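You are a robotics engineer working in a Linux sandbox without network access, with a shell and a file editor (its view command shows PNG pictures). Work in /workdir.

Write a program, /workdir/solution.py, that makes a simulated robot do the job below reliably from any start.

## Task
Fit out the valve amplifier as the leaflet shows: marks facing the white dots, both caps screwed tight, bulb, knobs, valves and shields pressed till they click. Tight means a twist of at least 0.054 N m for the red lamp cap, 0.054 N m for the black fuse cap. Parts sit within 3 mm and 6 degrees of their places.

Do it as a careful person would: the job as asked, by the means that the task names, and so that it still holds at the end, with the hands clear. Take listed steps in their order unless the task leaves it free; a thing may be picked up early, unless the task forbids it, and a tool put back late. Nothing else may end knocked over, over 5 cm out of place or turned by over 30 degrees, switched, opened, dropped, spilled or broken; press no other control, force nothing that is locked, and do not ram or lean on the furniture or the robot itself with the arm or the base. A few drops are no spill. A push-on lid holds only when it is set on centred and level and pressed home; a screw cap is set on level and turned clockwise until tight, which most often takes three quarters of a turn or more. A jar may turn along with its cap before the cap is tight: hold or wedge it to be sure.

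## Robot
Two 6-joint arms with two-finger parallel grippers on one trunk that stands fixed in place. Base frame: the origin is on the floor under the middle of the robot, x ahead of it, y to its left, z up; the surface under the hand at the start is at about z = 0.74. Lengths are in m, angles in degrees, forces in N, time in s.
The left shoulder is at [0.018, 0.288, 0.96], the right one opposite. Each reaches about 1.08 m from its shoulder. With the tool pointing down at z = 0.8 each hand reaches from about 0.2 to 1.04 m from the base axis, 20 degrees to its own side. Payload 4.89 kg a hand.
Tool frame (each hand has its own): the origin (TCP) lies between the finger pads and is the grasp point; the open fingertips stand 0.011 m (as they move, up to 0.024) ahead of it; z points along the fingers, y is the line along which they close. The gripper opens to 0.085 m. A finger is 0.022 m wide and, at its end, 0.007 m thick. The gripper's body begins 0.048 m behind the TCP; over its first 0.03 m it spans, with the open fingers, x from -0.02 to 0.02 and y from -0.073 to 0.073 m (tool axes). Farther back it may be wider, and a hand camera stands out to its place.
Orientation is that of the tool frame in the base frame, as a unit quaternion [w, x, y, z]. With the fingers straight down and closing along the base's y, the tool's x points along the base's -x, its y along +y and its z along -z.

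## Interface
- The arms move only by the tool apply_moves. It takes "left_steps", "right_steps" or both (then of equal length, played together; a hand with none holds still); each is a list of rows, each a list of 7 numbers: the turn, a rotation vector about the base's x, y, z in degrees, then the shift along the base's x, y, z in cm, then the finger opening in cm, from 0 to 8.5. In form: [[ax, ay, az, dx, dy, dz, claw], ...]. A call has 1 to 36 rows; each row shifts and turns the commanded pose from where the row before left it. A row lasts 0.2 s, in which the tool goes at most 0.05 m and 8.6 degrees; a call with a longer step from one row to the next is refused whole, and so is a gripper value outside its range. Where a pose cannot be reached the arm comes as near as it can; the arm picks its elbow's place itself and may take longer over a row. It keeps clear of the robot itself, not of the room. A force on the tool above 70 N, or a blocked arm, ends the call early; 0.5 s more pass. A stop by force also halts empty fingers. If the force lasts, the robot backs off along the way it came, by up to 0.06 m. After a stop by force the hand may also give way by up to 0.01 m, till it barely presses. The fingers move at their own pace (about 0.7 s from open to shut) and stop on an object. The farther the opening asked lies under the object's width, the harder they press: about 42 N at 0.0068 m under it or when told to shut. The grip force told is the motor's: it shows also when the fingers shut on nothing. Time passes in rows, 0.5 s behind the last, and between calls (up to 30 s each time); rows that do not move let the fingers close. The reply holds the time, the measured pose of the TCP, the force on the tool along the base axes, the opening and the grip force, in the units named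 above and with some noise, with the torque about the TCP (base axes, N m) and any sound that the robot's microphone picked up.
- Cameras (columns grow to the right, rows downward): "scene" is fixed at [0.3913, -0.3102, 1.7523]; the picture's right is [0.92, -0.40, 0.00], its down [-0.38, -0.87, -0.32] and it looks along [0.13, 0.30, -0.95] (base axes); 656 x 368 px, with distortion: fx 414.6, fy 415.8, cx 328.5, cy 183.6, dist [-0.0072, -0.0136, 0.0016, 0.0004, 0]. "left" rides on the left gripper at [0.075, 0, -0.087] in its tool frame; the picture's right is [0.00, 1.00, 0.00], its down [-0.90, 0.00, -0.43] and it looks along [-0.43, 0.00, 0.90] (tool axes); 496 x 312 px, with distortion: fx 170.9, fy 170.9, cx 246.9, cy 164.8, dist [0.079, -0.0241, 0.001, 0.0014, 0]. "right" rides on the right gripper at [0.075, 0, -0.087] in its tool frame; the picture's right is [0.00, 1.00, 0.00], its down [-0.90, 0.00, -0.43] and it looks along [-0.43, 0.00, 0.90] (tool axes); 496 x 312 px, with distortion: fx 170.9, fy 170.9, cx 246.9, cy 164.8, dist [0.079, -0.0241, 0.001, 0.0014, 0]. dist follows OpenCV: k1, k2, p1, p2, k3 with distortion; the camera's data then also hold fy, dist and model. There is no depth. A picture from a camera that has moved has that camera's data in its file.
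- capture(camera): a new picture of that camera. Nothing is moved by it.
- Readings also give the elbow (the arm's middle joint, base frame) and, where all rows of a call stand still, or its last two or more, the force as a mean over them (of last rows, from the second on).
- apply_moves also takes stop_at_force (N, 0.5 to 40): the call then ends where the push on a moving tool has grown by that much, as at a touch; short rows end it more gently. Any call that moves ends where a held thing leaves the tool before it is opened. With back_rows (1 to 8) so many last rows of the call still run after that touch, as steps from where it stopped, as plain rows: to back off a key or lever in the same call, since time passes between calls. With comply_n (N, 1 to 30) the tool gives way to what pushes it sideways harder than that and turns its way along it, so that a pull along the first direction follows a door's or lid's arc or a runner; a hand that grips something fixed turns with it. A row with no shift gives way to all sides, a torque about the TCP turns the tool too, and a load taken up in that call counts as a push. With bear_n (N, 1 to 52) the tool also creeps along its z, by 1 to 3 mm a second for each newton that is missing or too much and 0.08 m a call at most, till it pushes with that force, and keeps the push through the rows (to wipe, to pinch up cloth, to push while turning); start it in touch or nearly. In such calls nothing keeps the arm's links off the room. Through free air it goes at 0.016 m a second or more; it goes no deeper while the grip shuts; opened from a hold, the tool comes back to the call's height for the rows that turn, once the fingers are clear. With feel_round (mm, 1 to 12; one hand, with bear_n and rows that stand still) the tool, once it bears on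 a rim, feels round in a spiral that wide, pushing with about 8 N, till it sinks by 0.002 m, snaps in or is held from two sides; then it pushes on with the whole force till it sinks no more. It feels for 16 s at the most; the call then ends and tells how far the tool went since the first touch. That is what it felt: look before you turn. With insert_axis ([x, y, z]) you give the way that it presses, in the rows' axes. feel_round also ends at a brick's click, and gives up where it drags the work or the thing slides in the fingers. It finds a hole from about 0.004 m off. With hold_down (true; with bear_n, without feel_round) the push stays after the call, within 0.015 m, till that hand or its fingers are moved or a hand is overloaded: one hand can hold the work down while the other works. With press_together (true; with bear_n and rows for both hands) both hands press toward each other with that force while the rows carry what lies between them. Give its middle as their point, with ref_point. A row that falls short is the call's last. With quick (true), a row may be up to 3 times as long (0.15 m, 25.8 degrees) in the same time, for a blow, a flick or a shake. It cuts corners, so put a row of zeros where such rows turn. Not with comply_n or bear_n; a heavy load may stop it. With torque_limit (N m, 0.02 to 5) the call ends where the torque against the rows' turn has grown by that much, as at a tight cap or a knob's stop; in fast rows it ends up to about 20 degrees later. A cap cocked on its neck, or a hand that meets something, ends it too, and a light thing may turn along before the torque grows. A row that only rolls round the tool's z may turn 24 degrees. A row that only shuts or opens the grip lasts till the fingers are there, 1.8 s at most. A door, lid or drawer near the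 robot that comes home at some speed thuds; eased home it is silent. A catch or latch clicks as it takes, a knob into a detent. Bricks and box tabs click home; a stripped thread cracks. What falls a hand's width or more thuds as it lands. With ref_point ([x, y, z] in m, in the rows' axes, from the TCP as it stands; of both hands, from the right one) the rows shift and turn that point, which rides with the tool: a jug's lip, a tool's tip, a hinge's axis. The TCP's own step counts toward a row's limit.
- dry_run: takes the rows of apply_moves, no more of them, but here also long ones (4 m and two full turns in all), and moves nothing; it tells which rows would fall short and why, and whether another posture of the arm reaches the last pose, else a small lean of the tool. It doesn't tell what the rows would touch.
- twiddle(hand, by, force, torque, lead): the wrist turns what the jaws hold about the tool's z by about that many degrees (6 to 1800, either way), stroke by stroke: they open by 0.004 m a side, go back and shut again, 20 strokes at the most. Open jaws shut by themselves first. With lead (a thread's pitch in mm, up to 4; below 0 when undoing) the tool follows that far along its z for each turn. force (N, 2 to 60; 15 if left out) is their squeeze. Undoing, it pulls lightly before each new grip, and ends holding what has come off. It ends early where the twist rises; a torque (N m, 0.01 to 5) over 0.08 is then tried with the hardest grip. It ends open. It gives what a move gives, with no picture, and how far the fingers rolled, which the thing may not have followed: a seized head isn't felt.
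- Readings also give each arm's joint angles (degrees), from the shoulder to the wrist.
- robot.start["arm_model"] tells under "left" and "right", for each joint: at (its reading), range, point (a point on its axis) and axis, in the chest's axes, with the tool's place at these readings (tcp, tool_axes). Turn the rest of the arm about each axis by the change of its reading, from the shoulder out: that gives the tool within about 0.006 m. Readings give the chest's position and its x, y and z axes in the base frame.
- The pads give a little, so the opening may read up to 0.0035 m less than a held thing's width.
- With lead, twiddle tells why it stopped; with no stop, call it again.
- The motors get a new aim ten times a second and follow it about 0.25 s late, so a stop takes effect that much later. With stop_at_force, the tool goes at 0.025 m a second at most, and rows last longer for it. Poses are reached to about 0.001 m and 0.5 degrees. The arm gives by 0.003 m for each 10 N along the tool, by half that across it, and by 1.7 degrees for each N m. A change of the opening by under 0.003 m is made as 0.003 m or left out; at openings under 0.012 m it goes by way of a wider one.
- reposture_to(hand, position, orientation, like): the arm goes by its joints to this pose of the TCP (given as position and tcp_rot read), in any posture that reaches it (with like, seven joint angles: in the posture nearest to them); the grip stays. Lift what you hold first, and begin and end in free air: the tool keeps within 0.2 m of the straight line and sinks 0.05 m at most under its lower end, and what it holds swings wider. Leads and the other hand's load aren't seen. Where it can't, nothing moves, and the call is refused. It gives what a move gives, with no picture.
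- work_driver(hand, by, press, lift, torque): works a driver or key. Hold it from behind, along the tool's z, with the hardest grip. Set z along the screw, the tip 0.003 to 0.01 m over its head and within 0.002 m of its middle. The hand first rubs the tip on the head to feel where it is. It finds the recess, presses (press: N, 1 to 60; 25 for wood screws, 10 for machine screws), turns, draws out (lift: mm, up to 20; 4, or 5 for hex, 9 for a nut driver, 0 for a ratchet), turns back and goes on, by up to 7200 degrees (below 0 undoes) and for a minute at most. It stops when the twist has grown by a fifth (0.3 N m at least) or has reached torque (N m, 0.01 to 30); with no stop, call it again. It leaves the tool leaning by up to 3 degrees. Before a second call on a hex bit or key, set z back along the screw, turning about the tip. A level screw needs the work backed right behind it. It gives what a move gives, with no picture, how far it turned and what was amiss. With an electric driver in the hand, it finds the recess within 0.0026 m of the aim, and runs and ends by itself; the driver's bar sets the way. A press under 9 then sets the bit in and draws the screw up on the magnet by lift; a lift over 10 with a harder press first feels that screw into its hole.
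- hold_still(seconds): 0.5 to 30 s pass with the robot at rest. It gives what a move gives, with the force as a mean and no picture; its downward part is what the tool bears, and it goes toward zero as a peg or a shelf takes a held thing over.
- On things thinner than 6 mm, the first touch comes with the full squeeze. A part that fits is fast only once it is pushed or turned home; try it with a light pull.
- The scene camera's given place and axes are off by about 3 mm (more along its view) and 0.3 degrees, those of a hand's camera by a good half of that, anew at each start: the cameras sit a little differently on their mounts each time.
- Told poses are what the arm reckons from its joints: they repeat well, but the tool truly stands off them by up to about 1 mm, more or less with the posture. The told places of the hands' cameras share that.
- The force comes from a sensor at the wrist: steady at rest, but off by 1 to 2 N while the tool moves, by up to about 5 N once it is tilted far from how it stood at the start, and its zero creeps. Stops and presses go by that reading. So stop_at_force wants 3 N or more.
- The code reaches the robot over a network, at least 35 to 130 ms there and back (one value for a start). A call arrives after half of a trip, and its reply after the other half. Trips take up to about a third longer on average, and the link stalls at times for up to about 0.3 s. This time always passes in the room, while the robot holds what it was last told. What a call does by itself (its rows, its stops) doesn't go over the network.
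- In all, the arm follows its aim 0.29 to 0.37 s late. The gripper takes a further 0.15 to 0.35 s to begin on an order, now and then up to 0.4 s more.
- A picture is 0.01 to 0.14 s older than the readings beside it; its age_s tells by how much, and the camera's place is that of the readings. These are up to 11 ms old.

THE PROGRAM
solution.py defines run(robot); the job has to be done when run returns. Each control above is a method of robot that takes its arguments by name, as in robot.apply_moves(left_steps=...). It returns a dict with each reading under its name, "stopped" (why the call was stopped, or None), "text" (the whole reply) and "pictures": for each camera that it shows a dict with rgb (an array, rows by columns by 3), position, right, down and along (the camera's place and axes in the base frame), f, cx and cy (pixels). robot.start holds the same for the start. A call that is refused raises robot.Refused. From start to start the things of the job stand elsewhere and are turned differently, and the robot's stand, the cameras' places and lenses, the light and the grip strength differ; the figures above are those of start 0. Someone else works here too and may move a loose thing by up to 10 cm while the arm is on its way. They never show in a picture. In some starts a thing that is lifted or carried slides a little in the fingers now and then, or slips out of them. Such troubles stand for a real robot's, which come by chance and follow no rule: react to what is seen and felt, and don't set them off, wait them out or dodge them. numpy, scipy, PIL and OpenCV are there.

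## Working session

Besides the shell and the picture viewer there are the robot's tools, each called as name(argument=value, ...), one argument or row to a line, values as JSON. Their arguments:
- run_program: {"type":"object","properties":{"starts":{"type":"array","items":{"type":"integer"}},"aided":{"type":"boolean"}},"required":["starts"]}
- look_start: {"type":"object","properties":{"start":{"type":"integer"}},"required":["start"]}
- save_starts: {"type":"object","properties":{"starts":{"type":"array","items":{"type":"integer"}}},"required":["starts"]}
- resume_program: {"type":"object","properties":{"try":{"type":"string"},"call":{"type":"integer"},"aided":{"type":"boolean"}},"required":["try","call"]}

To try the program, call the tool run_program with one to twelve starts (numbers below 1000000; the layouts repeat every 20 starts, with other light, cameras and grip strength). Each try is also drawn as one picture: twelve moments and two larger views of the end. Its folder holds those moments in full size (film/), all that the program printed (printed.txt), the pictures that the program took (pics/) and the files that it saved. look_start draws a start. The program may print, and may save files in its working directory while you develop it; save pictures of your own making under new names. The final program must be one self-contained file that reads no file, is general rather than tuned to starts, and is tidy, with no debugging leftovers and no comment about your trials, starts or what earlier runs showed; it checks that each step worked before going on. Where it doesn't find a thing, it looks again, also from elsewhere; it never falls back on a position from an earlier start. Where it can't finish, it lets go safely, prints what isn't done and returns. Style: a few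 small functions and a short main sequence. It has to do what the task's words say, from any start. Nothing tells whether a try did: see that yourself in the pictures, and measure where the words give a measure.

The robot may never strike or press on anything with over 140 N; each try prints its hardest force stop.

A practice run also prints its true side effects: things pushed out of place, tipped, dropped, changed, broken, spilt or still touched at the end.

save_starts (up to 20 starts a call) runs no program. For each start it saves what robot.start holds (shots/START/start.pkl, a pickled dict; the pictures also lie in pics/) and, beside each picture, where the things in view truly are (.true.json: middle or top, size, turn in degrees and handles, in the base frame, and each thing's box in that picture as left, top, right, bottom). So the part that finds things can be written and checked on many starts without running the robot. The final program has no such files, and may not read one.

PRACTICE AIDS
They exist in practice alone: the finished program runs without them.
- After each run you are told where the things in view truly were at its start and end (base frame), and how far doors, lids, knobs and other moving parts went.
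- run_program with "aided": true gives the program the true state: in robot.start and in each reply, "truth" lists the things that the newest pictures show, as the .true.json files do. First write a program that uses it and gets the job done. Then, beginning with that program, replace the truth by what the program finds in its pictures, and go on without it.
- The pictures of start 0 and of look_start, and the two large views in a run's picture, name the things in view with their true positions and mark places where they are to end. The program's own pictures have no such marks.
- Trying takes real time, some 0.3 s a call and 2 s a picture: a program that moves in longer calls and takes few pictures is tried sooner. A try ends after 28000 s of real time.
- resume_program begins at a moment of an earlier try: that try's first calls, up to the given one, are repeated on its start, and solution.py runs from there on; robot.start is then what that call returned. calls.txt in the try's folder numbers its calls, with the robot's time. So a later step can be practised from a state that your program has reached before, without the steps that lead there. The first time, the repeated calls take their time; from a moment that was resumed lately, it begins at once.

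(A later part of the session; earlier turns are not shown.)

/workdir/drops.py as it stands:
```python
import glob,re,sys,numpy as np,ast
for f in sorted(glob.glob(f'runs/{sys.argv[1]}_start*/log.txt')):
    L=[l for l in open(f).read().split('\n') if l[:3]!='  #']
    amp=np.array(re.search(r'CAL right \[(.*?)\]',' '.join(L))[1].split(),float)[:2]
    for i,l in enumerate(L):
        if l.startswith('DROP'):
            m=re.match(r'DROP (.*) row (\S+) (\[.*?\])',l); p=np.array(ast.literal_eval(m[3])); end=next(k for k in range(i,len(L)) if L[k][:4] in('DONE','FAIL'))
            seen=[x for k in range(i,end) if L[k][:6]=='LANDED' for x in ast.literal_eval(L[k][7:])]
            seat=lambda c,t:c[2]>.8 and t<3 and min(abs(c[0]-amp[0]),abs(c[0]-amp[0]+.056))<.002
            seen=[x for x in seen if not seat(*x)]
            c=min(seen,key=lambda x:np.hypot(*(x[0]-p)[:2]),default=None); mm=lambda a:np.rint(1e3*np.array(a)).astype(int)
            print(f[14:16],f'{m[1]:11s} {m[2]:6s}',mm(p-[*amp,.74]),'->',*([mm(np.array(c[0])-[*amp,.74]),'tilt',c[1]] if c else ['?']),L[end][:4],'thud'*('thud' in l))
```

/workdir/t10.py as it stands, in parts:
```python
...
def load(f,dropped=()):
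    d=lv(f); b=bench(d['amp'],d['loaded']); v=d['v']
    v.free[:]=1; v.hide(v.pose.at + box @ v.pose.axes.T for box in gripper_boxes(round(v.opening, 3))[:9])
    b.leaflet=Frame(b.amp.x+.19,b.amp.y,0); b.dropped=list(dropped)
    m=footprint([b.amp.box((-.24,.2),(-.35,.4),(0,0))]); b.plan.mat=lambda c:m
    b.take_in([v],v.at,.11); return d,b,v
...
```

run_program(
  starts=[600,601,603,605,607,609,611,613,615,617],
  aided=true,
)

```text
start 600: the program ran to its end; ended at 2329 s after 1056 calls; force stops 0; side effects: none; picture: runs/056_start600/film.png
truly, at the start (base frame, m): mains fuse middle [0.547, -0.242, 0.761], turned -92.0 degrees; small valve middle [0.788, 0.139, 0.75], turned -149.0 degrees; valve shield middle [0.475, -0.303, 0.755], turned 75.0 degrees; small valve middle [0.708, 0.316, 0.75], turned 100.0 degrees; valve shield middle [0.686, -0.191, 0.755], turned 36.0 degrees; small valve middle [0.789, 0.214, 0.75], turned -21.0 degrees; valve shield middle [0.617, -0.321, 0.755], turned 116.0 degrees; power valve middle [0.507, 0.293, 0.755], turned -26.0 degrees; power valve middle [0.44, 0.018, 0.756], turned 106.0 degrees; rectifier valve middle [0.494, 0.195, 0.756], turned -141.0 degrees; cream amplifier knob middle [0.447, -0.078, 0.749], turned -25.0 degrees; black amplifier knob middle [0.646, 0.338, 0.749], turned -120.0 degrees; black amplifier knob middle [0.437, -0.235, 0.749], turned 157.0 degrees; black amplifier knob middle [0.44, 0.243, 0.749], turned 11.0 degrees; cream amplifier knob middle [0.502, -0.129, 0.749], turned -63.0 degrees; pilot bulb middle [0.567, -0.186, 0.745], turned 166.0 degrees
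truly, at the end (base frame, m): small valve middle [0.646, 0.088, 0.818], turned -168.0 degrees; valve shield middle [0.646, 0.088, 0.82], turned -1.0 degrees; small valve middle [0.646, 0.042, 0.818], turned -123.0 degrees; valve shield middle [0.646, 0.042, 0.82], turned -105.0 degrees; small valve middle [0.646, 0.134, 0.818], turned 124.0 degrees; valve shield middle [0.646, 0.134, 0.819], turned 132.0 degrees; power valve middle [0.646, -0.01, 0.832], turned -90.0 degrees; power valve middle [0.646, -0.061, 0.833], turned -92.0 degrees; rectifier valve middle [0.647, -0.114, 0.839], turned -89.0 degrees; cream amplifier knob middle [0.59, -0.032, 0.802], turned -91.0 degrees; black amplifier knob middle [0.59, 0.01, 0.802], turned -90.0 degrees; black amplifier knob middle [0.59, 0.094, 0.802], turned -91.0 degrees; black amplifier knob middle [0.59, 0.052, 0.802], turned -91.0 degrees; cream amplifier knob middle [0.59, 0.136, 0.802], turned -90.0 degrees; red lamp cap middle [0.59, -0.075, 0.81], turned 95.0 degrees; black fuse cap middle [0.59, -0.118, 0.815], turned 101.0 degrees

start 601: the program ran to its end; ended at 2585 s after 1170 calls; force stops 0; side effects: none; picture: runs/056_start601/film.png
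truly, at the start (base frame, m): mains fuse middle [0.519, -0.29, 0.761], turned -78.0 degrees; small valve middle [0.529, 0.201, 0.75], turned 105.0 degrees; valve shield middle [0.379, 0.001, 0.755], turned 168.0 degrees; small valve middle [0.737, -0.005, 0.75], turned -5.0 degrees; valve shield middle [0.397, -0.154, 0.755], turned 98.0 degrees; small valve middle [0.405, 0.163, 0.75], turned 117.0 degrees; valve shield middle [0.462, -0.159, 0.755], turned 140.0 degrees; power valve middle [0.658, 0.234, 0.756], turned 22.0 degrees; power valve middle [0.752, -0.154, 0.756], turned -9.0 degrees; rectifier valve middle [0.419, 0.082, 0.756], turned -4.0 degrees; cream amplifier knob middle [0.459, -0.338, 0.749], turned 126.0 degrees; black amplifier knob middle [0.761, 0.071, 0.749], turned -133.0 degrees; black amplifier knob middle [0.42, -0.096, 0.749], turned 69.0 degrees; black amplifier knob middle [0.448, -0.239, 0.749], turned -114.0 degrees; cream amplifier knob middle [0.462, 0.007, 0.749], turned 5.0 degrees; pilot bulb middle [0.728, -0.115, 0.745], turned -112.0 degrees
truly, at the end (base frame, m): small valve middle [0.596, -0.012, 0.818], turned -124.0 degrees; valve shield middle [0.596, 0.034, 0.819], turned -135.0 degrees; small valve middle [0.596, -0.058, 0.818], turned -123.0 degrees; valve shield middle [0.596, -0.012, 0.82], turned 53.0 degrees; small valve middle [0.596, 0.034, 0.818], turned 166.0 degrees; valve shield middle [0.596, -0.058, 0.82], turned -49.0 degrees; power valve middle [0.596, -0.161, 0.832], turned -88.0 degrees; power valve middle [0.596, -0.11, 0.833], turned -91.0 degrees; rectifier valve middle [0.596, -0.214, 0.839], turned -90.0 degrees; cream amplifier knob middle [0.54, 0.036, 0.802], turned -90.0 degrees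; black amplifier knob middle [0.54, -0.048, 0.802], turned -91.0 degrees; black amplifier knob middle [0.54, -0.006, 0.802], turned -90.0 degrees; black amplifier knob middle [0.54, -0.09, 0.802], turned -90.0 degrees; cream amplifier knob middle [0.54, -0.132, 0.802], turned -91.0 degrees; pilot bulb middle [0.54, -0.175, 0.804], turned 166.0 degrees; red lamp cap middle [0.503, -0.476, 0.75], turned -1.0 degrees

start 603: the program ran to its end; ended at 1540 s after 608 calls; force stops 0; side effects: none; picture: runs/056_start603/film.png
truly, at the start (base frame, m): mains fuse middle [0.605, -0.229, 0.761], turned -109.0 degrees; small valve middle [0.445, -0.08, 0.75], turned -127.0 degrees; valve shield middle [0.498, -0.074, 0.755], turned -114.0 degrees; small valve middle [0.485, 0.27, 0.75], turned -6.0 degrees; valve shield middle [0.794, -0.009, 0.755], turned 154.0 degrees; small valve middle [0.682, 0.221, 0.778], turned -90.0 degrees; valve shield middle [0.656, -0.316, 0.755], turned -28.0 degrees; power valve middle [0.798, 0.121, 0.756], turned -85.0 degrees; power valve middle [0.741, 0.288, 0.756], turned 133.0 degrees; rectifier valve middle [0.745, 0.18, 0.756], turned -105.0 degrees; cream amplifier knob middle [0.559, -0.33, 0.749], turned -57.0 degrees; black amplifier knob middle [0.584, 0.293, 0.749], turned 119.0 degrees; black amplifier knob middle [0.547, -0.247, 0.749], turned -24.0 degrees; black amplifier knob middle [0.485, 0.142, 0.749], turned 69.0 degrees; cream amplifier knob middle [0.523, 0.087, 0.749], turned -84.0 degrees; pilot bulb middle [0.781, -0.179, 0.745], turned -5.0 degrees
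truly, at the end (base frame, m): mains fuse middle [0.59, -0.168, 0.806], turned -131.0 degrees; small valve middle [0.445, -0.08, 0.75], turned -127.0 degrees; valve shield middle [0.511, -0.051, 0.755], turned 59.0 degrees; small valve middle [0.485, 0.27, 0.75], turned -6.0 degrees; valve shield middle [0.794, -0.009, 0.755], turned 154.0 degrees; small valve middle [0.682, 0.221, 0.778], turned -90.0 degrees; valve shield middle [0.656, -0.316, 0.755], turned -28.0 degrees; power valve middle [0.798, 0.121, 0.756], turned -85.0 degrees; power valve middle [0.741, 0.288, 0.756], turned 133.0 degrees; rectifier valve middle [0.745, 0.18, 0.756], turned -105.0 degrees; cream amplifier knob middle [0.59, -0.082, 0.802], turned -90.0 degrees; black amplifier knob middle [0.59, 0.002, 0.802], turned -90.0 degrees; black amplifier knob middle [0.545, -0.107, 0.751], turned -55.0 degrees; black amplifier knob middle [0.59, 0.044, 0.802], turned -90.0 degrees; cream amplifier knob middle [0.59, 0.086, 0.802], turned -91.0 degrees; red lamp cap middle [0.59, -0.125, 0.81], turned 94.0 degrees

start 605: the program ran to its end; ended at 3123 s after 1332 calls; force stops 0; side effects: none; picture: runs/056_start605/film.png
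truly, at the start (base frame, m): mains fuse middle [0.575, -0.298, 0.761], turned -98.0 degrees; small valve middle [0.62, 0.205, 0.75], turned -121.0 degrees; valve shield middle [0.683, -0.379, 0.755], turned 89.0 degrees; small valve middle [0.748, -0.055, 0.75], turned 38.0 degrees; valve shield middle [0.446, -0.234, 0.755], turned -45.0 degrees; small valve middle [0.658, 0.138, 0.75], turned -102.0 degrees; valve shield middle [0.492, -0.381, 0.755], turned -48.0 degrees; power valve middle [0.383, -0.014, 0.756], turned -146.0 degrees; power valve middle [0.377, 0.059, 0.756], turned -145.0 degrees; rectifier valve middle [0.389, 0.12, 0.756], turned 128.0 degrees; cream amplifier knob middle [0.586, -0.367, 0.749], turned -134.0 degrees; black amplifier knob middle [0.452, -0.132, 0.749], turned -156.0 degrees; black amplifier knob middle [0.389, -0.162, 0.749], turned -165.0 degrees; black amplifier knob middle [0.461, 0.02, 0.749], turned -164.0 degrees; cream amplifier knob middle [0.743, 0.037, 0.749], turned -149.0 degrees; pilot bulb middle [0.409, -0.296, 0.745], turned 175.0 degrees
truly, at the end (base frame, m): small valve middle [0.596, -0.012, 0.818], turned 177.0 degrees; valve shield middle [0.596, -0.012, 0.82], turned -45.0 degrees; small valve middle [0.596, 0.034, 0.818], turned -170.0 degrees; valve shield middle [0.596, 0.034, 0.82], turned 48.0 degrees; small valve middle [0.596, -0.058, 0.818], turned 145.0 degrees; valve shield middle [0.38, -0.113, 0.755], turned 178.0 degrees; power valve middle [0.597, -0.11, 0.833], turned -90.0 degrees; power valve middle [0.596, -0.161, 0.833], turned -90.0 degrees; rectifier valve middle [0.596, -0.214, 0.839], turned -89.0 degrees; cream amplifier knob middle [0.54, -0.132, 0.802], turned -90.0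 degrees; black amplifier knob middle [0.54, -0.09, 0.802], turned -90.0 degrees; black amplifier knob middle [0.54, -0.048, 0.802], turned -90.0 degrees; black amplifier knob middle [0.54, -0.006, 0.802], turned -90.0 degrees; cream amplifier knob middle [0.54, 0.036, 0.802], turned -90.0 degrees; red lamp cap middle [0.54, -0.175, 0.81], turned 92.0 degrees; black fuse cap middle [0.54, -0.218, 0.815], turned 130.0 degrees

start 607: the program ran to its end; ended at 2936 s after 1191 calls; force stops 0; side effects: none; picture: runs/056_start607/film.png
truly, at the start (base frame, m): small valve middle [0.704, 0.364, 0.75], turned 81.0 degrees; valve shield middle [0.419, -0.148, 0.755], turned 96.0 degrees; small valve middle [0.725, 0.312, 0.75], turned -9.0 degrees; valve shield middle [0.44, -0.032, 0.755], turned -26.0 degrees; small valve middle [0.74, 0.161, 0.75], turned -54.0 degrees; valve shield middle [0.863, -0.185, 0.755], turned 136.0 degrees; power valve middle [0.695, 0.42, 0.756], turned 156.0 degrees; power valve middle [0.442, 0.269, 0.756], turned -100.0 degrees; rectifier valve middle [0.408, 0.367, 0.756], turned -128.0 degrees; cream amplifier knob middle [0.747, -0.061, 0.749], turned -176.0 degrees; black amplifier knob middle [0.386, 0.074, 0.749], turned -28.0 degrees; black amplifier knob middle [0.403, 0.204, 0.749], turned -70.0 degrees; black amplifier knob middle [0.45, 0.139, 0.749], turned 18.0 degrees; cream amplifier knob middle [0.369, 0.274, 0.749], turned -88.0 degrees; pilot bulb middle [0.559, -0.09, 0.745], turned -99.0 degrees; red lamp cap middle [0.458, 0.071, 0.75], turned -46.0 degrees
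truly, at the end (base frame, m): small valve middle [0.596, 0.234, 0.818], turned -103.0 degrees; valve shield middle [0.596, 0.234, 0.82], turned -163.0 degrees; small valve middle [0.596, 0.142, 0.818], turned 169.0 degrees; valve shield middle [0.596, 0.142, 0.82], turned -14.0 degrees; small valve middle [0.633, 0.127, 0.801], turned 150.0 degrees; valve shield middle [0.863, -0.185, 0.755], turned 136.0 degrees; power valve middle [0.597, 0.039, 0.833], turned -89.0 degrees; power valve middle [0.597, 0.09, 0.833], turned -91.0 degrees; rectifier valve middle [0.596, -0.014, 0.839], turned -89.0 degrees; cream amplifier knob middle [0.54, 0.236, 0.802], turned -90.0 degrees; black amplifier knob middle [0.54, 0.11, 0.802], turned -91.0 degrees; black amplifier knob middle [0.54, 0.152, 0.802], turned -90.0 degrees; black amplifier knob middle [0.54, 0.194, 0.802], turned -90.0 degrees; cream amplifier knob middle [0.54, 0.068, 0.802], turned -91.0 degrees; red lamp cap middle [0.54, 0.025, 0.81], turned -163.0 degrees; black fuse cap middle [0.54, -0.018, 0.815], turned 93.0 degrees

start 609: the program ran to its end; ended at 2877 s after 1112 calls; force stops 0; side effects: amp bulb on the floor; picture: runs/056_start609/film.png
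truly, at the start (base frame, m): mains fuse middle [0.579, -0.31, 0.761], turned -75.0 degrees; small valve middle [0.471, 0.29, 0.75], turned -119.0 degrees; valve shield middle [0.418, -0.026, 0.755], turned -79.0 degrees; small valve middle [0.735, 0.114, 0.75], turned 169.0 degrees; valve shield middle [0.411, -0.156, 0.755], turned -79.0 degrees; small valve middle [0.399, 0.034, 0.75], turned -38.0 degrees; valve shield middle [0.741, -0.184, 0.755], turned -161.0 degrees; power valve middle [0.741, 0.049, 0.756], turned -169.0 degrees; power valve middle [0.73, 0.209, 0.756], turned 84.0 degrees; rectifier valve middle [0.604, 0.307, 0.756], turned -71.0 degrees; cream amplifier knob middle [0.597, -0.233, 0.749], turned 125.0 degrees; black amplifier knob middle [0.449, -0.212, 0.749], turned -105.0 degrees; black amplifier knob middle [0.742, -0.011, 0.749], turned 68.0 degrees; black amplifier knob middle [0.417, 0.236, 0.749], turned -99.0 degrees; cream amplifier knob middle [0.476, 0.188, 0.749], turned -42.0 degrees; pilot bulb middle [0.75, -0.273, 0.745], turned -82.0 degrees
truly, at the end (base frame, m): valve shield middle [0.596, -0.008, 0.82], turned -17.0 degrees; valve shield middle [0.596, 0.084, 0.819], turned 157.0 degrees; valve shield middle [0.596, 0.038, 0.82], turned -170.0 degrees; power valve middle [0.741, 0.049, 0.756], turned -169.0 degrees; power valve middle [0.73, 0.209, 0.756], turned 84.0 degrees; rectifier valve middle [0.589, 0.211, 0.775], turned 175.0 degrees; cream amplifier knob middle [0.54, 0.086, 0.802], turned -91.0 degrees; black amplifier knob middle [0.54, -0.04, 0.802], turned -90.0 degrees; black amplifier knob middle [0.54, 0.002, 0.802], turned -89.0 degrees; black amplifier knob middle [0.54, 0.044, 0.802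], turned -91.0 degrees; cream amplifier knob middle [0.54, -0.082, 0.802], turned -90.0 degrees; red lamp cap middle [0.514, -0.347, 0.75], turned -55.0 degrees; black fuse cap middle [0.54, -0.168, 0.815], turned 67.0 degrees; maple guitar neck middle [0.493, -0.867, 0.774], turned -90.0 degrees; brown flat box left front ear middle [0.46, 0.688, 0.741], turned to -0.0 degrees (shut 90.0, open 0.0); cork pad middle [0.493, -0.64, 0.75], turned -90.0 degrees
truly, parts that move: brown flat box left front ear turns from 90 (shut) to 0 (open) degrees: -0 at the start, -0 to -0 on the way, -0 at the end

start 611: the program ran to its end; ended at 2876 s after 1246 calls; force stops 0; side effects: amp jewel on the floor; picture: runs/056_start611/film.png
truly, at the start (base frame, m): small valve middle [0.797, 0.119, 0.75], turned -8.0 degrees; valve shield middle [0.629, -0.195, 0.755], turned -146.0 degrees; small valve middle [0.492, 0.34, 0.75], turned -135.0 degrees; valve shield middle [0.815, -0.113, 0.755], turned -168.0 degrees; small valve middle [0.757, 0.193, 0.75], turned -163.0 degrees; valve shield middle [0.49, -0.082, 0.755], turned 125.0 degrees; power valve middle [0.64, 0.356, 0.755], turned 30.0 degrees; power valve middle [0.692, 0.341, 0.755], turned 16.0 degrees; rectifier valve middle [0.466, 0.228, 0.757], turned 129.0 degrees; cream amplifier knob middle [0.503, 0.024, 0.749], turned -72.0 degrees; black amplifier knob middle [0.493, 0.109, 0.749], turned -110.0 degrees; black amplifier knob middle [0.688, -0.299, 0.749], turned -109.0 degrees; black amplifier knob middle [0.442, 0.034, 0.749], turned 100.0 degrees; cream amplifier knob middle [0.547, 0.347, 0.749], turned 86.0 degrees; pilot bulb middle [0.819, -0.268, 0.745],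 turned -170.0 degrees; red lamp cap middle [0.784, 0.007, 0.75], turned 48.0 degrees
truly, at the end (base frame, m): small valve middle [0.646, 0.088, 0.818], turned -124.0 degrees; valve shield middle [0.646, 0.088, 0.82], turned -59.0 degrees; small valve middle [0.646, 0.042, 0.818], turned -79.0 degrees; valve shield middle [0.646, 0.042, 0.82], turned -133.0 degrees; small valve middle [0.646, 0.134, 0.818], turned 126.0 degrees; valve shield middle [0.646, 0.134, 0.82], turned -165.0 degrees; power valve middle [0.646, -0.061, 0.833], turned -89.0 degrees; power valve middle [0.646, -0.01, 0.833], turned -90.0 degrees; rectifier valve middle [0.646, -0.114, 0.839], turned -89.0 degrees; cream amplifier knob middle [0.59, 0.136, 0.802], turned -90.0 degrees; black amplifier knob middle [0.59, 0.052, 0.802], turned -89.0 degrees; black amplifier knob middle [0.59, 0.01, 0.802], turned -90.0 degrees; black amplifier knob middle [0.59, 0.094, 0.802], turned -90.0 degrees; cream amplifier knob middle [0.59, -0.032, 0.802], turned -89.0 degrees; pilot bulb middle [0.59, -0.075, 0.804], turned -165.0 degrees; black fuse cap middle [0.59, -0.118, 0.815], turned 76.0 degrees

start 613: the program ran to its end; ended at 3152 s after 1259 calls; force stops 0; side effects: none; picture: runs/056_start613/film.png
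truly, at the start (base frame, m): small valve middle [0.606, 0.382, 0.75], turned -152.0 degrees; valve shield middle [0.736, -0.192, 0.755], turned -119.0 degrees; small valve middle [0.66, 0.407, 0.75], turned 15.0 degrees; valve shield middle [0.926, -0.24, 0.755], turned 152.0 degrees; small valve middle [0.539, 0.196, 0.75], turned 4.0 degrees; valve shield middle [0.657, -0.23, 0.755], turned 98.0 degrees; power valve middle [0.76, 0.271, 0.756], turned 138.0 degrees; power valve middle [0.516, 0.291, 0.756], turned 156.0 degrees; rectifier valve middle [0.474, -0.022, 0.756], turned 17.0 degrees; cream amplifier knob middle [0.488, 0.04, 0.749], turned 25.0 degrees; black amplifier knob middle [0.822, 0.188, 0.749], turned 11.0 degrees; black amplifier knob middle [0.561, -0.046, 0.749], turned -168.0 degrees; black amplifier knob middle [0.562, -0.185, 0.749], turned -149.0 degrees; cream amplifier knob middle [0.837, 0.061, 0.749], turned -17.0 degrees; pilot bulb middle [0.836, -0.054, 0.745], turned -168.0 degrees; red lamp cap middle [0.548, -0.13, 0.75], turned -62.0 degrees
truly, at the end (base frame, m): small valve middle [0.696, 0.184, 0.818], turned 180.0 degrees; valve shield middle [0.696, 0.184, 0.82], turned 168.0 degrees; small valve middle [0.696, 0.092, 0.818], turned -58.0 degrees; valve shield middle [0.696, 0.092, 0.82], turned -165.0 degrees; small valve middle [0.696, 0.138, 0.818], turned -124.0 degrees; valve shield middle [0.696, 0.138, 0.82], turned -180.0 degrees; power valve middle [0.696, -0.011, 0.833], turned -89.0 degrees; power valve middle [0.696, 0.04, 0.833], turned -91.0 degrees; rectifier valve middle [0.697, -0.064, 0.839], turned -90.0 degrees; cream amplifier knob middle [0.64, 0.186, 0.802], turned -89.0 degrees; black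 amplifier knob middle [0.64, 0.102, 0.802], turned -91.0 degrees; black amplifier knob middle [0.64, 0.06, 0.802], turned -90.0 degrees; black amplifier knob middle [0.64, 0.144, 0.802], turned -90.0 degrees; cream amplifier knob middle [0.64, 0.018, 0.802], turned -91.0 degrees; red lamp cap middle [0.64, -0.025, 0.81], turned -49.0 degrees; black fuse cap middle [0.64, -0.068, 0.815], turned 92.0 degrees

start 615: the program ran to its end; ended at 2324 s after 1019 calls; force stops 0; side effects: valve shield3 on the floor; picture: runs/056_start615/film.png
truly, at the start (base frame, m): mains fuse middle [0.678, -0.169, 0.761], turned -96.0 degrees; small valve middle [0.444, 0.29, 0.75], turned -135.0 degrees; valve shield middle [0.657, -0.107, 0.755], turned -71.0 degrees; small valve middle [0.541, 0.414, 0.75], turned -179.0 degrees; valve shield middle [0.412, 0.005, 0.755], turned 73.0 degrees; small valve middle [0.692, 0.436, 0.75], turned -171.0 degrees; valve shield middle [0.559, -0.108, 0.755], turned -42.0 degrees; power valve middle [0.62, 0.424, 0.755], turned -129.0 degrees; power valve middle [0.424, 0.353, 0.756], turned 122.0 degrees; rectifier valve middle [0.714, 0.312, 0.756], turned 31.0 degrees; cream amplifier knob middle [0.45, -0.145, 0.749], turned -101.0 degrees; black amplifier knob middle [0.433, 0.182, 0.749], turned 48.0 degrees; black amplifier knob middle [0.466, 0.125, 0.749], turned -123.0 degrees; black amplifier knob middle [0.442, 0.455, 0.749], turned -116.0 degrees; cream amplifier knob middle [0.408, -0.072, 0.749], turned 13.0 degrees; pilot bulb middle [0.821, -0.196, 0.745], turned -63.0 degrees
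truly, at the end (base frame, m): mains fuse middle [0.55, -0.029, 0.806], turned -92.0 degrees; small valve middle [0.596, 0.188, 0.818], turned -169.0 degrees; valve shield middle [0.596, 0.188, 0.82], turned 44.0 degrees; small valve middle [0.596, 0.142, 0.818], turned -144.0 degrees; valve shield middle [0.596, 0.234, 0.82], turned 174.0 degrees; small valve middle [0.596, 0.234, 0.818], turned 120.0 degrees; power valve middle [0.62, 0.424, 0.755], turned -129.0 degrees; power valve middle [0.424, 0.353, 0.756], turned 122.0 degrees; rectifier valve middle [0.714, 0.312, 0.756], turned 31.0 degrees; cream amplifier knob middle [0.54, 0.236, 0.802], turned -91.0 degrees; black amplifier knob middle [0.54, 0.194, 0.802], turned -90.0 degrees; black amplifier knob middle [0.54, 0.152, 0.802], turned -90.0 degrees; black amplifier knob middle [0.54, 0.11, 0.802], turned -90.0 degrees; cream amplifier knob middle [0.54, 0.068, 0.802], turned -90.0 degrees; red lamp cap middle [0.54, 0.025, 0.81], turned -126.0 degrees; black fuse cap middle [0.496, -0.211, 0.749], turned 85.0 degrees

start 617: the program ran to its end; ended at 3003 s after 1209 calls; force stops 0; side effects: none; picture: runs/056_start617/film.png
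truly, at the start (base frame, m): mains fuse middle [0.629, -0.145, 0.761], turned -85.0 degrees; small valve middle [0.764, 0.316, 0.75], turned -37.0 degrees; valve shield middle [0.436, -0.057, 0.755], turned 60.0 degrees; small valve middle [0.719, 0.126, 0.75], turned 91.0 degrees; valve shield middle [0.38, -0.221, 0.755], turned -147.0 degrees; small valve middle [0.555, 0.366, 0.751], turned 83.0 degrees; valve shield middle [0.535, -0.201, 0.755], turned 127.0 degrees; power valve middle [0.696, 0.364, 0.755], turned 104.0 degrees; power valve middle [0.747, 0.403, 0.756], turned -172.0 degrees; rectifier valve middle [0.44, 0.268, 0.756], turned 43.0 degrees; cream amplifier knob middle [0.737, -0.059, 0.749], turned -113.0 degrees; black amplifier knob middle [0.442, 0.114, 0.749], turned 29.0 degrees; black amplifier knob middle [0.376, -0.143, 0.749], turned 73.0 degrees; black amplifier knob middle [0.447, 0.328, 0.749], turned 30.0 degrees; cream amplifier knob middle [0.424, -0.146, 0.749], turned 2.0 degrees; pilot bulb middle [0.512, -0.117, 0.745], turned -87.0 degrees
truly, at the end (base frame, m): small valve middle [0.596, 0.138, 0.818], turned 173.0 degrees; valve shield middle [0.596, 0.184, 0.82], turned -164.0 degrees; small valve middle [0.596, 0.184, 0.818], turned 116.0 degrees; valve shield middle [0.596, 0.138, 0.82], turned 165.0 degrees; small valve middle [0.596, 0.092, 0.818], turned -10.0 degrees; valve shield middle [0.596, 0.092, 0.82], turned 136.0 degrees; power valve middle [0.596, -0.011, 0.833], turned -90.0 degrees; power valve middle [0.596, 0.04, 0.833], turned -89.0 degrees; rectifier valve middle [0.596, -0.064, 0.839], turned -90.0 degrees; cream amplifier knob middle [0.54, 0.018, 0.802], turned -90.0 degrees; black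 amplifier knob middle [0.54, 0.144, 0.802], turned -90.0 degrees; black amplifier knob middle [0.54, 0.102, 0.802], turned -91.0 degrees; black amplifier knob middle [0.54, 0.06, 0.802], turned -90.0 degrees; cream amplifier knob middle [0.54, 0.186, 0.802], turned -91.0 degrees; red lamp cap middle [0.54, -0.025, 0.81], turned 95.0 degrees; black fuse cap middle [0.54, -0.068, 0.815], turned -89.0 degrees
```

```bash
cd /workdir && python drops.py 056; for f in runs/056_start*/log.txt; do echo $f $(grep "SAYS Not done\|SAYS The amp" $f); done
```

```text
60 small valve 11/25  [ 22 223 123] -> [143 204  10] tilt 90 DONE 
60 shield      3/33   [  -6 -323  161] -> [  36 -315   29] tilt 0 DONE 
60 shield      4/26   [-58  28 181] -> [-63  63  77] tilt 121 DONE 
60 rectifier   15/17  [-154  -51   66] -> [-163  -47   17] tilt 90 DONE 
60 fuse cap    4/36   [  -4 -246  135] -> ? DONE thud
60 lamp cap    1/28   [ -61 -330  129] -> [ -93 -386   10] tilt 94 FAIL 
60 cream knob  14/19  [-56 -42 120] -> [-73 -15  59] tilt 0 DONE 
60 black knob  4/17   [-123  -97  115] -> [-146 -150    9] tilt 0 DONE 
60 shield      4/24   [-207  113  173] -> [-220   87   15] tilt 90 DONE 
60 shield      15/36  [-109   24  174] -> [-138   71   15] tilt 90 DONE thud
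60 fuse cap    12/36  [  84 -191  155] -> ? FAIL thud
60 black knob  13/22  [-68   6 130] -> [-100  -67   11] tilt 99 DONE 
60 fuse        5/11   [ -49 -144  136] -> [ -23 -201   31] tilt 0 DONE 
60 fuse cap    12/29  [ -99 -164  135] -> ? DONE thud
60 black knob  6/17   [-139   -1  114] -> [-143  -41    9] tilt 0 DONE 
60 small valve 5/30   [124  34 143] -> [153  35  11] tilt 90 DONE thud
60 shield      13/31  [ -58 -126  181] -> [-167 -116   15] tilt 90 DONE thud
60 shield      11/31  [-115   25  174] -> [-111   93   14] tilt 90 DONE thud
60 shield      9/24   [-65 -95 128] -> [   1 -339   14] tilt 91 FAIL 
60 rectifier   3/28   [-184  174   71] -> [-193  213   17] tilt 90 DONE 
60 power valve 15/23  [-50 -42 159] -> [-175  -90   16] tilt 92 DONE 
60 lamp cap    4/29   [-145  -55  133] -> [-239 -103   10] tilt 95 DONE thud
60 cream knob  3/20   [-199  135  113] -> [-227  164    9] tilt 0 DONE 
60 black knob  11/15  [-56  -1 120] -> [-202   35    9] tilt 180 DONE 
60 small valve 4/23   [ 89 240 115] -> [113 197  11] tilt 90 DONE 
60 small valve 11/29  [ 11  22 145] -> [37 17 61] tilt 90 FAIL 
60 shield      9/36   [-149    2  175] -> [-113  -12   29] tilt 0 DONE thud
60 power valve 4/12   [-153   60   61] -> [-142  124   16] tilt 92 DONE 
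60 bulb        8/33   [-148   80  114] -> [-749  220 -735] tilt 87 FAIL thud
60 black knob  10/20  [-88  -7 118] -> [-106  -58    9] tilt 0 DONE 
60 black knob  10/30  [ 79  34 150] -> [152 -29  11] tilt 99 DONE thud
60 shield      11/36  [-127   10  172] -> [-153  -62   15] tilt 90 DONE thud
60 rectifier   14/36  [ -3 212 203] -> [ -7 251  35] tilt 90 FAIL thud
61 lamp cap    6/34   [-154 -155  130] -> [  33  146 -730] tilt 94 FAIL thud
61 black knob  1/32   [-204   23  110] -> [-204   23    9] tilt 0 DONE 
61 black knob  5/24   [  26 -254  123] -> [  43 -310    9] tilt 0 DONE 
61 small valve 14/29  [-84 211 121] -> [-60 162  11] tilt 90 DONE 
61 small valve 6/35   [112  95 144] -> [142 109  11] tilt 90 DONE thud
61 shield      7/25   [-156  -56   59] -> [-163  -63   15] tilt 90 DONE 
61 shield      13/23  [-135  -32  126] -> [-182  -35   15] tilt 90 DONE thud
61 shield      10/29  [ 40 -86 160] -> [109 -62  14] tilt 90 DONE thud
61 rectifier   5/32   [-191  187  166] -> [-171  211   17] tilt 90 DONE thud
61 lamp cap    12/32  [-130 -157  146] -> [-133 -153   14] tilt 0 DONE 
61 cream knob  6/21   [ 91  33 149] -> [137  -2   9] tilt 0 DONE thud
61 cream knob  9/36   [106  -7 149] -> [120  -6   9] tilt 0 DONE thud
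61 black knob  6/24   [-116 -167  123] -> [-135 -107    9] tilt 0 DONE thud
61 black knob  13/23  [ -4  64 150] -> [ 20 100  61] tilt 99 DONE 
61 black knob  9/17   [-78 -29 120] -> [-146  -53   11] tilt 99 DONE 
61 small valve 8/25   [-18 274 172] -> [-51 291  11] tilt 90 DONE thud
61 small valve 1/23   [-45 295  97] -> [-54 296  11] tilt 90 DONE 
61 shield      4/30   [ -23 -290  175] -> [ -23 -295   15] tilt 90 DONE thud
61 power valve 1/27   [-155   25  128] -> [-204    4   16] tilt 92 DONE 
61 power valve 10/28  [-141   17  158] -> [-203  139   16] tilt 92 DONE thud
61 fuse        14/17  [ -57 -128  138] -> [ -45 -139   66] tilt 0 FAIL 
61 bulb        9/36   [ 107 -225  137] -> [ 115 -225    5] tilt 87 DONE thud
61 lamp cap    14/29  [-101 -141  137] -> ? DONE thud
61 cream knob  5/26   [-128 -177  112] -> [-188 -182    9] tilt 0 DONE 
61 shield      15/36  [-108   28  174] -> [  58 -185   15] tilt 90 DONE thud
61 fuse        1/12   [  34 -206  128] -> [  32 -205   21] tilt 0 DONE 
61 fuse cap    15/34  [-128  -71  131] -> [-115 -121    9] tilt 90 DONE thud
61 small valve 3/29   [-72 272 102] -> [-125  321   11] tilt 90 DONE 
61 shield      3/31   [-183 -110  174] -> [-152 -125   15] tilt 90 DONE 
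61 shield      4/27   [-161   15  170] -> [-155  -54   15] tilt 90 DONE thud
61 power valve 11/31  [-123  -13  163] -> [-173   83   16] tilt 92 DONE thud
runs/056_start600/log.txt SAYS The amplifier is fitted out. call 1056
runs/056_start601/log.txt SAYS Not done: lamp cap call 1170
runs/056_start603/log.txt SAYS Not done: fuse cap, black knob, small valve, small valve, small valve, shield, shield, shield, rectifier, power valve, power valve call 608
runs/056_start605/log.txt SAYS Not done: shield call 1332
runs/056_start607/log.txt SAYS Not done: small valve, shield call 1191
runs/056_start609/log.txt SAYS Not done: bulb, lamp cap, rectifier, power valve, power valve call 1112
runs/056_start611/log.txt SAYS Not done: lamp cap call 1246
runs/056_start613/log.txt SAYS The amplifier is fitted out. call 1259
runs/056_start615/log.txt SAYS Not done: fuse, fuse cap, shield, rectifier, power valve, power valve call 1019
runs/056_start617/log.txt SAYS The amplifier is fitted out. call 1209
```

```bash
cd /workdir; for s in 603 609 615; do echo == $s; grep "SAYS" runs/056_start$s/log.txt | sed 's/ call [0-9]*//' | cut -c1-200 | uniq -c | tail -14; done
```

```text
== 603
      1 SAYS Trouble: the arm was stopped on its way: test drop
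      7 SAYS Trouble: no fuse cap could be picked up
      1 SAYS Trouble: the arm was stopped on its way: test drop
      8 SAYS Trouble: no black knob could be picked up
      1 SAYS Not done: fuse cap, black knob, small valve, small valve, small valve, shield, shield, shield, rectifier, power valve, power valve
== 609
      1 SAYS Trouble: the arm was stopped on its way: test drop
      7 SAYS Trouble: no bulb could be picked up
      2 SAYS Trouble: the arm was stopped on its way: test drop
      1 SAYS Trouble: the shield is the wrong way round
      2 SAYS Trouble: the arm was stopped on its way: test drop
      1 SAYS Trouble: the rectifier is out of reach
      6 SAYS Trouble: no rectifier could be picked up
      1 SAYS Not done: bulb, lamp cap, rectifier, power valve, power valve
== 615
      1 SAYS Trouble: the arm was stopped on its way: test drop
      6 SAYS Trouble: the fingers did not find the fuse
      1 SAYS Trouble: no fuse could be picked up
      3 SAYS Trouble: the arm was stopped on its way: test drop
      1 SAYS Trouble: the fingers did not find the black knob
      1 SAYS Trouble: the arm was stopped on its way: test drop
      8 SAYS Trouble: no shield could be picked up
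      1 SAYS Not done: fuse, fuse cap, shield, rectifier, power valve, power valve
```

```bash
cd /workdir && show(){ echo "== $1 $2"; grep -v '^  #' runs/056_start$1/log.txt | grep -v "^STAYS" | awk -v pat="$2" -v n=$3 '$0~pat{c++} c>=n{print; k++} k>='$4'{exit}' | cut -c1-210; }; show 603 "DROP fuse cap" 1 12; show 603 "DROP black knob" 1 6;  grep -v '^  #' runs/056_start603/log.txt | tail -22 | grep -v STAYS| cut -c1-200 | head -12; show 605 "DROP shield" 3 40; show 609 "DROP rectifier" 1 16
```

```text
== 603 DROP fuse cap
DROP fuse cap row 12/36 [0.7291, -0.2313, 0.8949] heard: thud 
SAYS Trouble: the arm was stopped on its way: test drop call 141
LANDED []
LANDED []
INSPECT 12 fuse cap [ 0.729 -0.231] h0 fit1.00 -> 
LANDED []
ROLL fuse cap [ 0.633 -0.209] h163 fit0.73 None
INSPECT 14 fuse cap [ 0.633 -0.209] h163 fit0.73 -> 
INSPECT 15 small valve [0.56 0.22] h0 fit0.65 wood -> 
INSPECT 16 small valve [0.62 0.22] h0 fit0.65 wood -> 
INSPECT 17 small valve [0.68 0.22] h0 fit0.65 wood -> small valve [0.683 0.222] h0 fit0.93 wood err[0.5 0.8] yaw-90.0
SURVEY 15 weak: []
== 603 DROP black knob
DROP black knob row 13/22 [0.5777, -0.0338, 0.8695]  
SET black knob r in6.3
SAYS Trouble: the arm was stopped on its way: test drop call 404
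LANDED [([0.584, 0.293, 0.749], 0), ([0.545, -0.107, 0.751], 99), ([0.485, 0.142, 0.749], 0)]
LANDED [([0.584, 0.293, 0.749], 0), ([0.545, -0.107, 0.751], 99), ([0.485, 0.142, 0.749], 0)]
INSPECT 41 black knob [ 0.578 -0.034] h0 fit1.00 -> 
INSPECT 61 black knob [0.745 0.075] h351 fit0.61 PITCH-90 -> 
INSPECT 62 small valve [0.562 0.22 ] h0 fit0.65 wood -> 
INSPECT 63 small valve [0.622 0.22 ] h0 fit0.65 wood -> 
INSPECT 64 small valve [0.682 0.22 ] h0 fit0.65 wood -> small valve [0.682 0.222] h0 fit0.94 wood err[0.3 0.6] yaw-90.0
SURVEY 10 weak: []
SAYS Trouble: no black knob could be picked up call 576
SAYS Trouble: no black knob could be picked up call 580
SAYS Trouble: no black knob could be picked up call 584
SAYS Trouble: no black knob could be picked up call 588
SAYS Trouble: no black knob could be picked up call 592
SAYS Trouble: no black knob could be picked up call 596
SAYS Trouble: no black knob could be picked up call 600
== 605 DROP shield
DROP shield row 9/24 [0.5301, -0.1857, 0.8676]  
SAYS Trouble: the arm was stopped on its way: test drop call 960
LANDED [([0.596, -0.012, 0.82], 0), ([0.596, 0.034, 0.82], 0), ([0.596, -0.43, 0.754], 91)]
LANDED [([0.596, -0.012, 0.82], 0), ([0.596, 0.034, 0.82], 0), ([0.596, -0.43, 0.754], 91)]
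LANDED [([0.596, -0.012, 0.82], 0), ([0.596, 0.034, 0.82], 0), ([0.596, -0.43, 0.754], 91)]
INSPECT 86 shield [ 0.53  -0.186] h0 fit1.00 -> 
ROLL shield [ 0.596 -0.216] h0 fit0.75 PITCH-90 None
INSPECT 88 shield [ 0.596 -0.216] h0 fit0.75 PITCH-90 -> shield [ 0.596 -0.213] h0 fit0.75 PITCH-90
ROLL shield [ 0.596 -0.213] h0 fit0.75 PITCH-90 None
ROLL shield [ 0.596 -0.213] h0 fit0.75 PITCH-90 None
INSPECT 89 shield [ 0.596 -0.213] h0 fit0.75 PITCH-90 -> shield [ 0.596 -0.214] h0 fit0.74 PITCH-90
SAYS Trouble: the shield is out of reach call 976
ROLL shield [ 0.596 -0.214] h0 fit0.74 PITCH-90 None
INSPECT 91 shield [ 0.596 -0.214] h0 fit0.74 PITCH-90 -> shield [ 0.596 -0.214] h0 fit0.74 PITCH-90
ROLL shield [ 0.596 -0.214] h0 fit0.74 PITCH-90 None
ROLL shield [ 0.596 -0.214] h0 fit0.74 PITCH-90 None
INSPECT 92 shield [ 0.596 -0.214] h0 fit0.74 PITCH-90 -> shield [ 0.596 -0.214] h0 fit0.74 PITCH-90
SAYS Trouble: the shield is out of reach call 984
ROLL shield [ 0.596 -0.214] h0 fit0.74 PITCH-90 None
INSPECT 94 shield [ 0.596 -0.214] h0 fit0.74 PITCH-90 -> shield [ 0.596 -0.213] h0 fit0.74 PITCH-90
ROLL shield [ 0.596 -0.213] h0 fit0.74 PITCH-90 None
ROLL shield [ 0.596 -0.213] h0 fit0.74 PITCH-90 None
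INSPECT 95 shield [ 0.596 -0.213] h0 fit0.74 PITCH-90 -> 
SAYS Trouble: the shield is out of reach call 992
INSPECT 97 power valve [0.377 0.062] h299 fit0.67 -> power valve [0.377 0.06 ] h-59 fit0.70 err[-0.   0.7] yaw-145.0
SURVEY 4 weak: ['power valve [0.377 0.06 ] h301 fit0.70']
INSPECT 98 shield [ 0.596 -0.432] h17 fit0.80 -> shield [ 0.596 -0.427] h21 fit0.80 err[0.1 2.7] yaw108.0
PICK right shield [ 0.596 -0.427] h21 fit0.80 yaw21 tilt45 open42.6
HELD shield 28.3 [28.  -0.  43.9]
SET shield r in4.5 touch[-0.  -0.1 53.2]T(-0,0,52,180)
SAYS Trouble: the shield is the wrong way round call 1046
LAY shield
INSPECT 99 shield [ 0.424 -0.116] h90 fit1.00 -> shield [ 0.423 -0.115] h89 fit0.91 err[-1.2 -0.6] yaw0.0
FAILED shield
FIT 15 rectifier call 1056 t 2535.2
INSPECT 101 rectifier [0.409 0.141] h273 fit0.77 -> rectifier [0.409 0.144] h-89 fit0.88 err[-0.1  0.4] yaw-178.0
PICK left rectifier [0.409 0.144] h-89 fit0.88 yaw-89 tilt0 open46.6
HELD rectifier 32.9 [46.5 -0.   7.8]
LAY rectifier
DROP rectifier row 3/28 [0.4109, 0.0831, 0.8113]  
== 609 DROP rectifier
DROP rectifier row 14/36 [0.593, 0.1725, 0.9426] heard: thud 
SET rectifier l in10.0
SAYS Trouble: the arm was stopped on its way: test drop call 859
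LANDED [([0.589, 0.211, 0.775], 90)]
LANDED [([0.589, 0.211, 0.775], 90)]
LANDED [([0.589, 0.211, 0.775], 90)]
INSPECT 67 rectifier [0.593 0.173] h0 fit1.00 -> 
ROLL rectifier [0.588 0.218] h87 fit0.81 None
INSPECT 69 rectifier [0.588 0.218] h87 fit0.81 -> 
ROLL rectifier [0.59  0.206] h83 fit0.78 None
INSPECT 70 rectifier [0.59  0.206] h83 fit0.78 -> rectifier [0.589 0.209] h83 fit0.79 err[ 0.2 -1.9] yaw175.0
ROLL rectifier [0.589 0.209] h83 fit0.79 None
ROLL rectifier [0.589 0.209] h83 fit0.79 None
INSPECT 71 rectifier [0.589 0.209] h83 fit0.79 -> 
SAYS Trouble: the rectifier is out of reach call 879
INSPECT 73 rectifier [0.584 0.157] h265 fit0.75 -> 
```

```bash
cd /workdir && python - <<'E'
import pickle,glob,cv2,numpy as np
ims=[]
for d,ns in (('603',(12,14,41)),('609',(67,70,71)),):
    for n in ns:
        f=glob.glob(f'runs/056_start{d}/*_{n:03d}.pkl')[0]; p=pickle.load(open(f,'rb')); im=np.ascontiguousarray(np.array(p['view'][0]['rgb'])[...,2::-1]); cv2.putText(im,f'{d} {n}',(5,20),0,.7,(0,255,255),2); ims.append(im)
for d in ('603','601','607'):
    f=sorted(glob.glob(f'runs/056_start{d}/film/*.png'))[-1]; im=cv2.imread(f); ims.append(cv2.resize(im[40:330,150:611],(496,312)))
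cv2.imwrite('sheet.png',np.vstack([np.hstack(ims[i:i+3]) for i in range(0,9,3)]))
E
```

```text
(no output)
```

View /workdir/sheet.png

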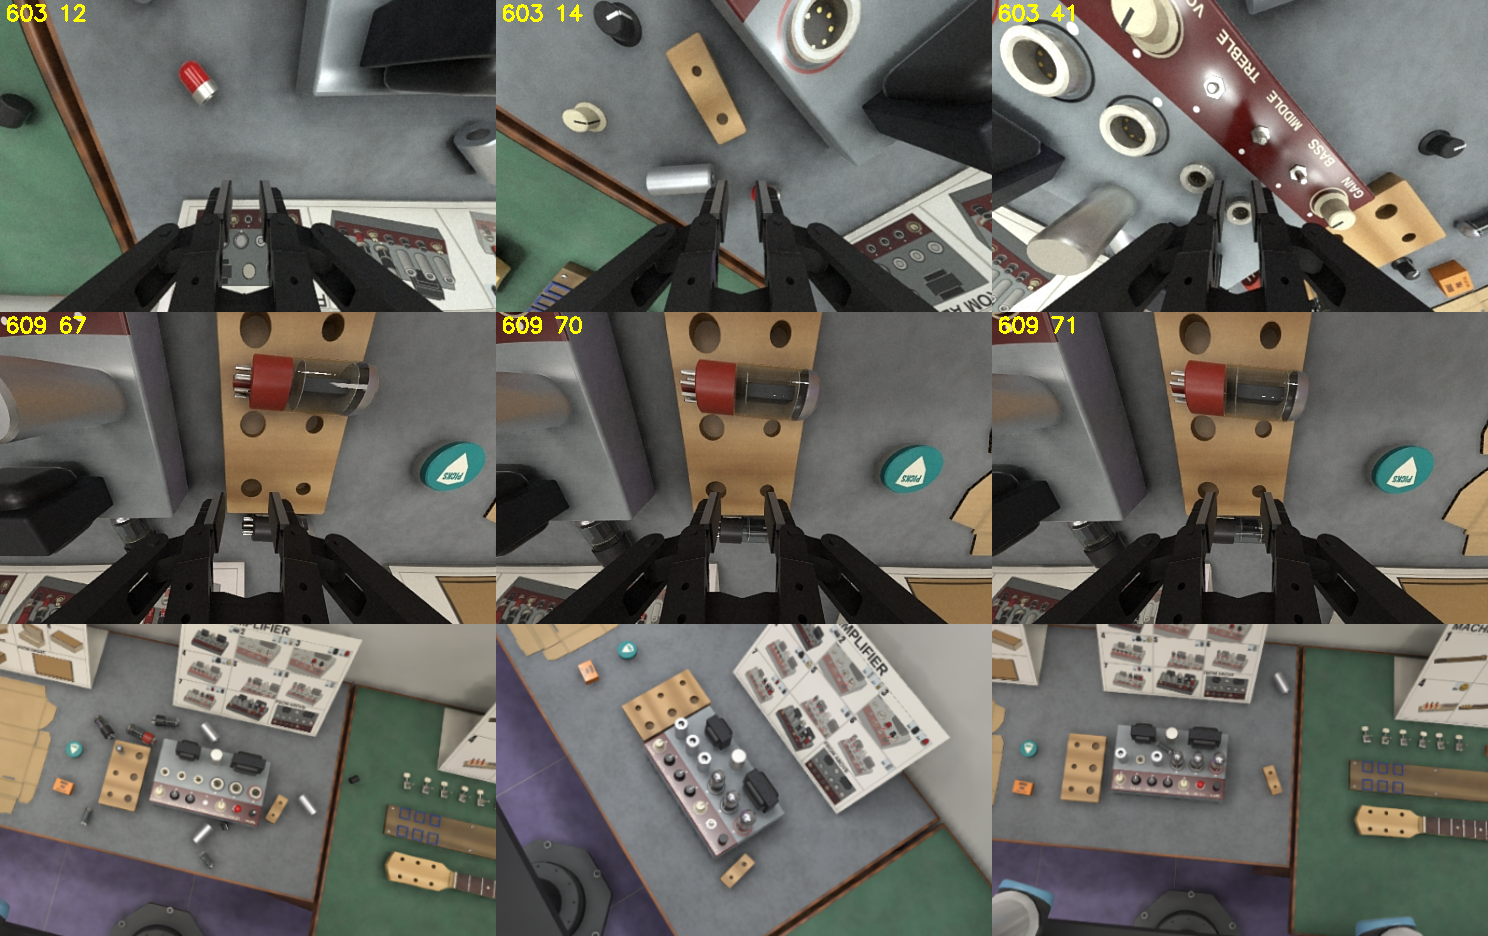

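```bash
cd /workdir && ls runs/056_start603/survey* runs/056_start601/survey*; sed -n 1,30p t1.py | cut -c1-220
```

```text
runs/056_start601/survey_1.pkl
runs/056_start601/survey_2.pkl
runs/056_start601/survey_3.pkl
runs/056_start601/survey_4.pkl
runs/056_start601/survey_5.pkl
runs/056_start603/survey_1.pkl
runs/056_start603/survey_2.pkl
runs/056_start603/survey_3.pkl
runs/056_start603/survey_4.pkl
runs/056_start603/survey_5.pkl
runs/056_start603/survey_6.pkl
runs/056_start603/survey_7.pkl
from ins import *
import os
class R: pass
import sol
def bench(amp,loaded):
    r=R(); r.start=pickle.load(open('shots/0/start.pkl','rb')) if os.path.exists('shots/0/start.pkl') else None
    b=Bench(r); b.amp=Frame(*amp); b.loaded=[SEATS[i] for i in loaded]; b.clutter[:]=TABLE
    for a in b.arms: a.amp=b.amp
    return b
if __name__=='__main__':
  for n in (15,16,17):
    for amp in [(0.596,-0.09,0),(0.5967,-0.0893,0.1),(0.6955,0.1105,-.1)]:
        b=bench(amp,range(n+1)); seat=SEATS[n]; k=seat.kind; o=Obstacles(b.heights(seat=seat),0.002)
        for arm in b.arms:
            poses=[fingers_at(arm.amp.point(seat.u,seat.v,seat.home+k.length-.019),k.width+.009,t) for t in (0,12,-12,25,-25,50,-50,90)]
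            print(n,arm.side,(1e3*o.room(arm,Pose(*map(np.array,zip(*poses))),k.width+.009)).round())
```

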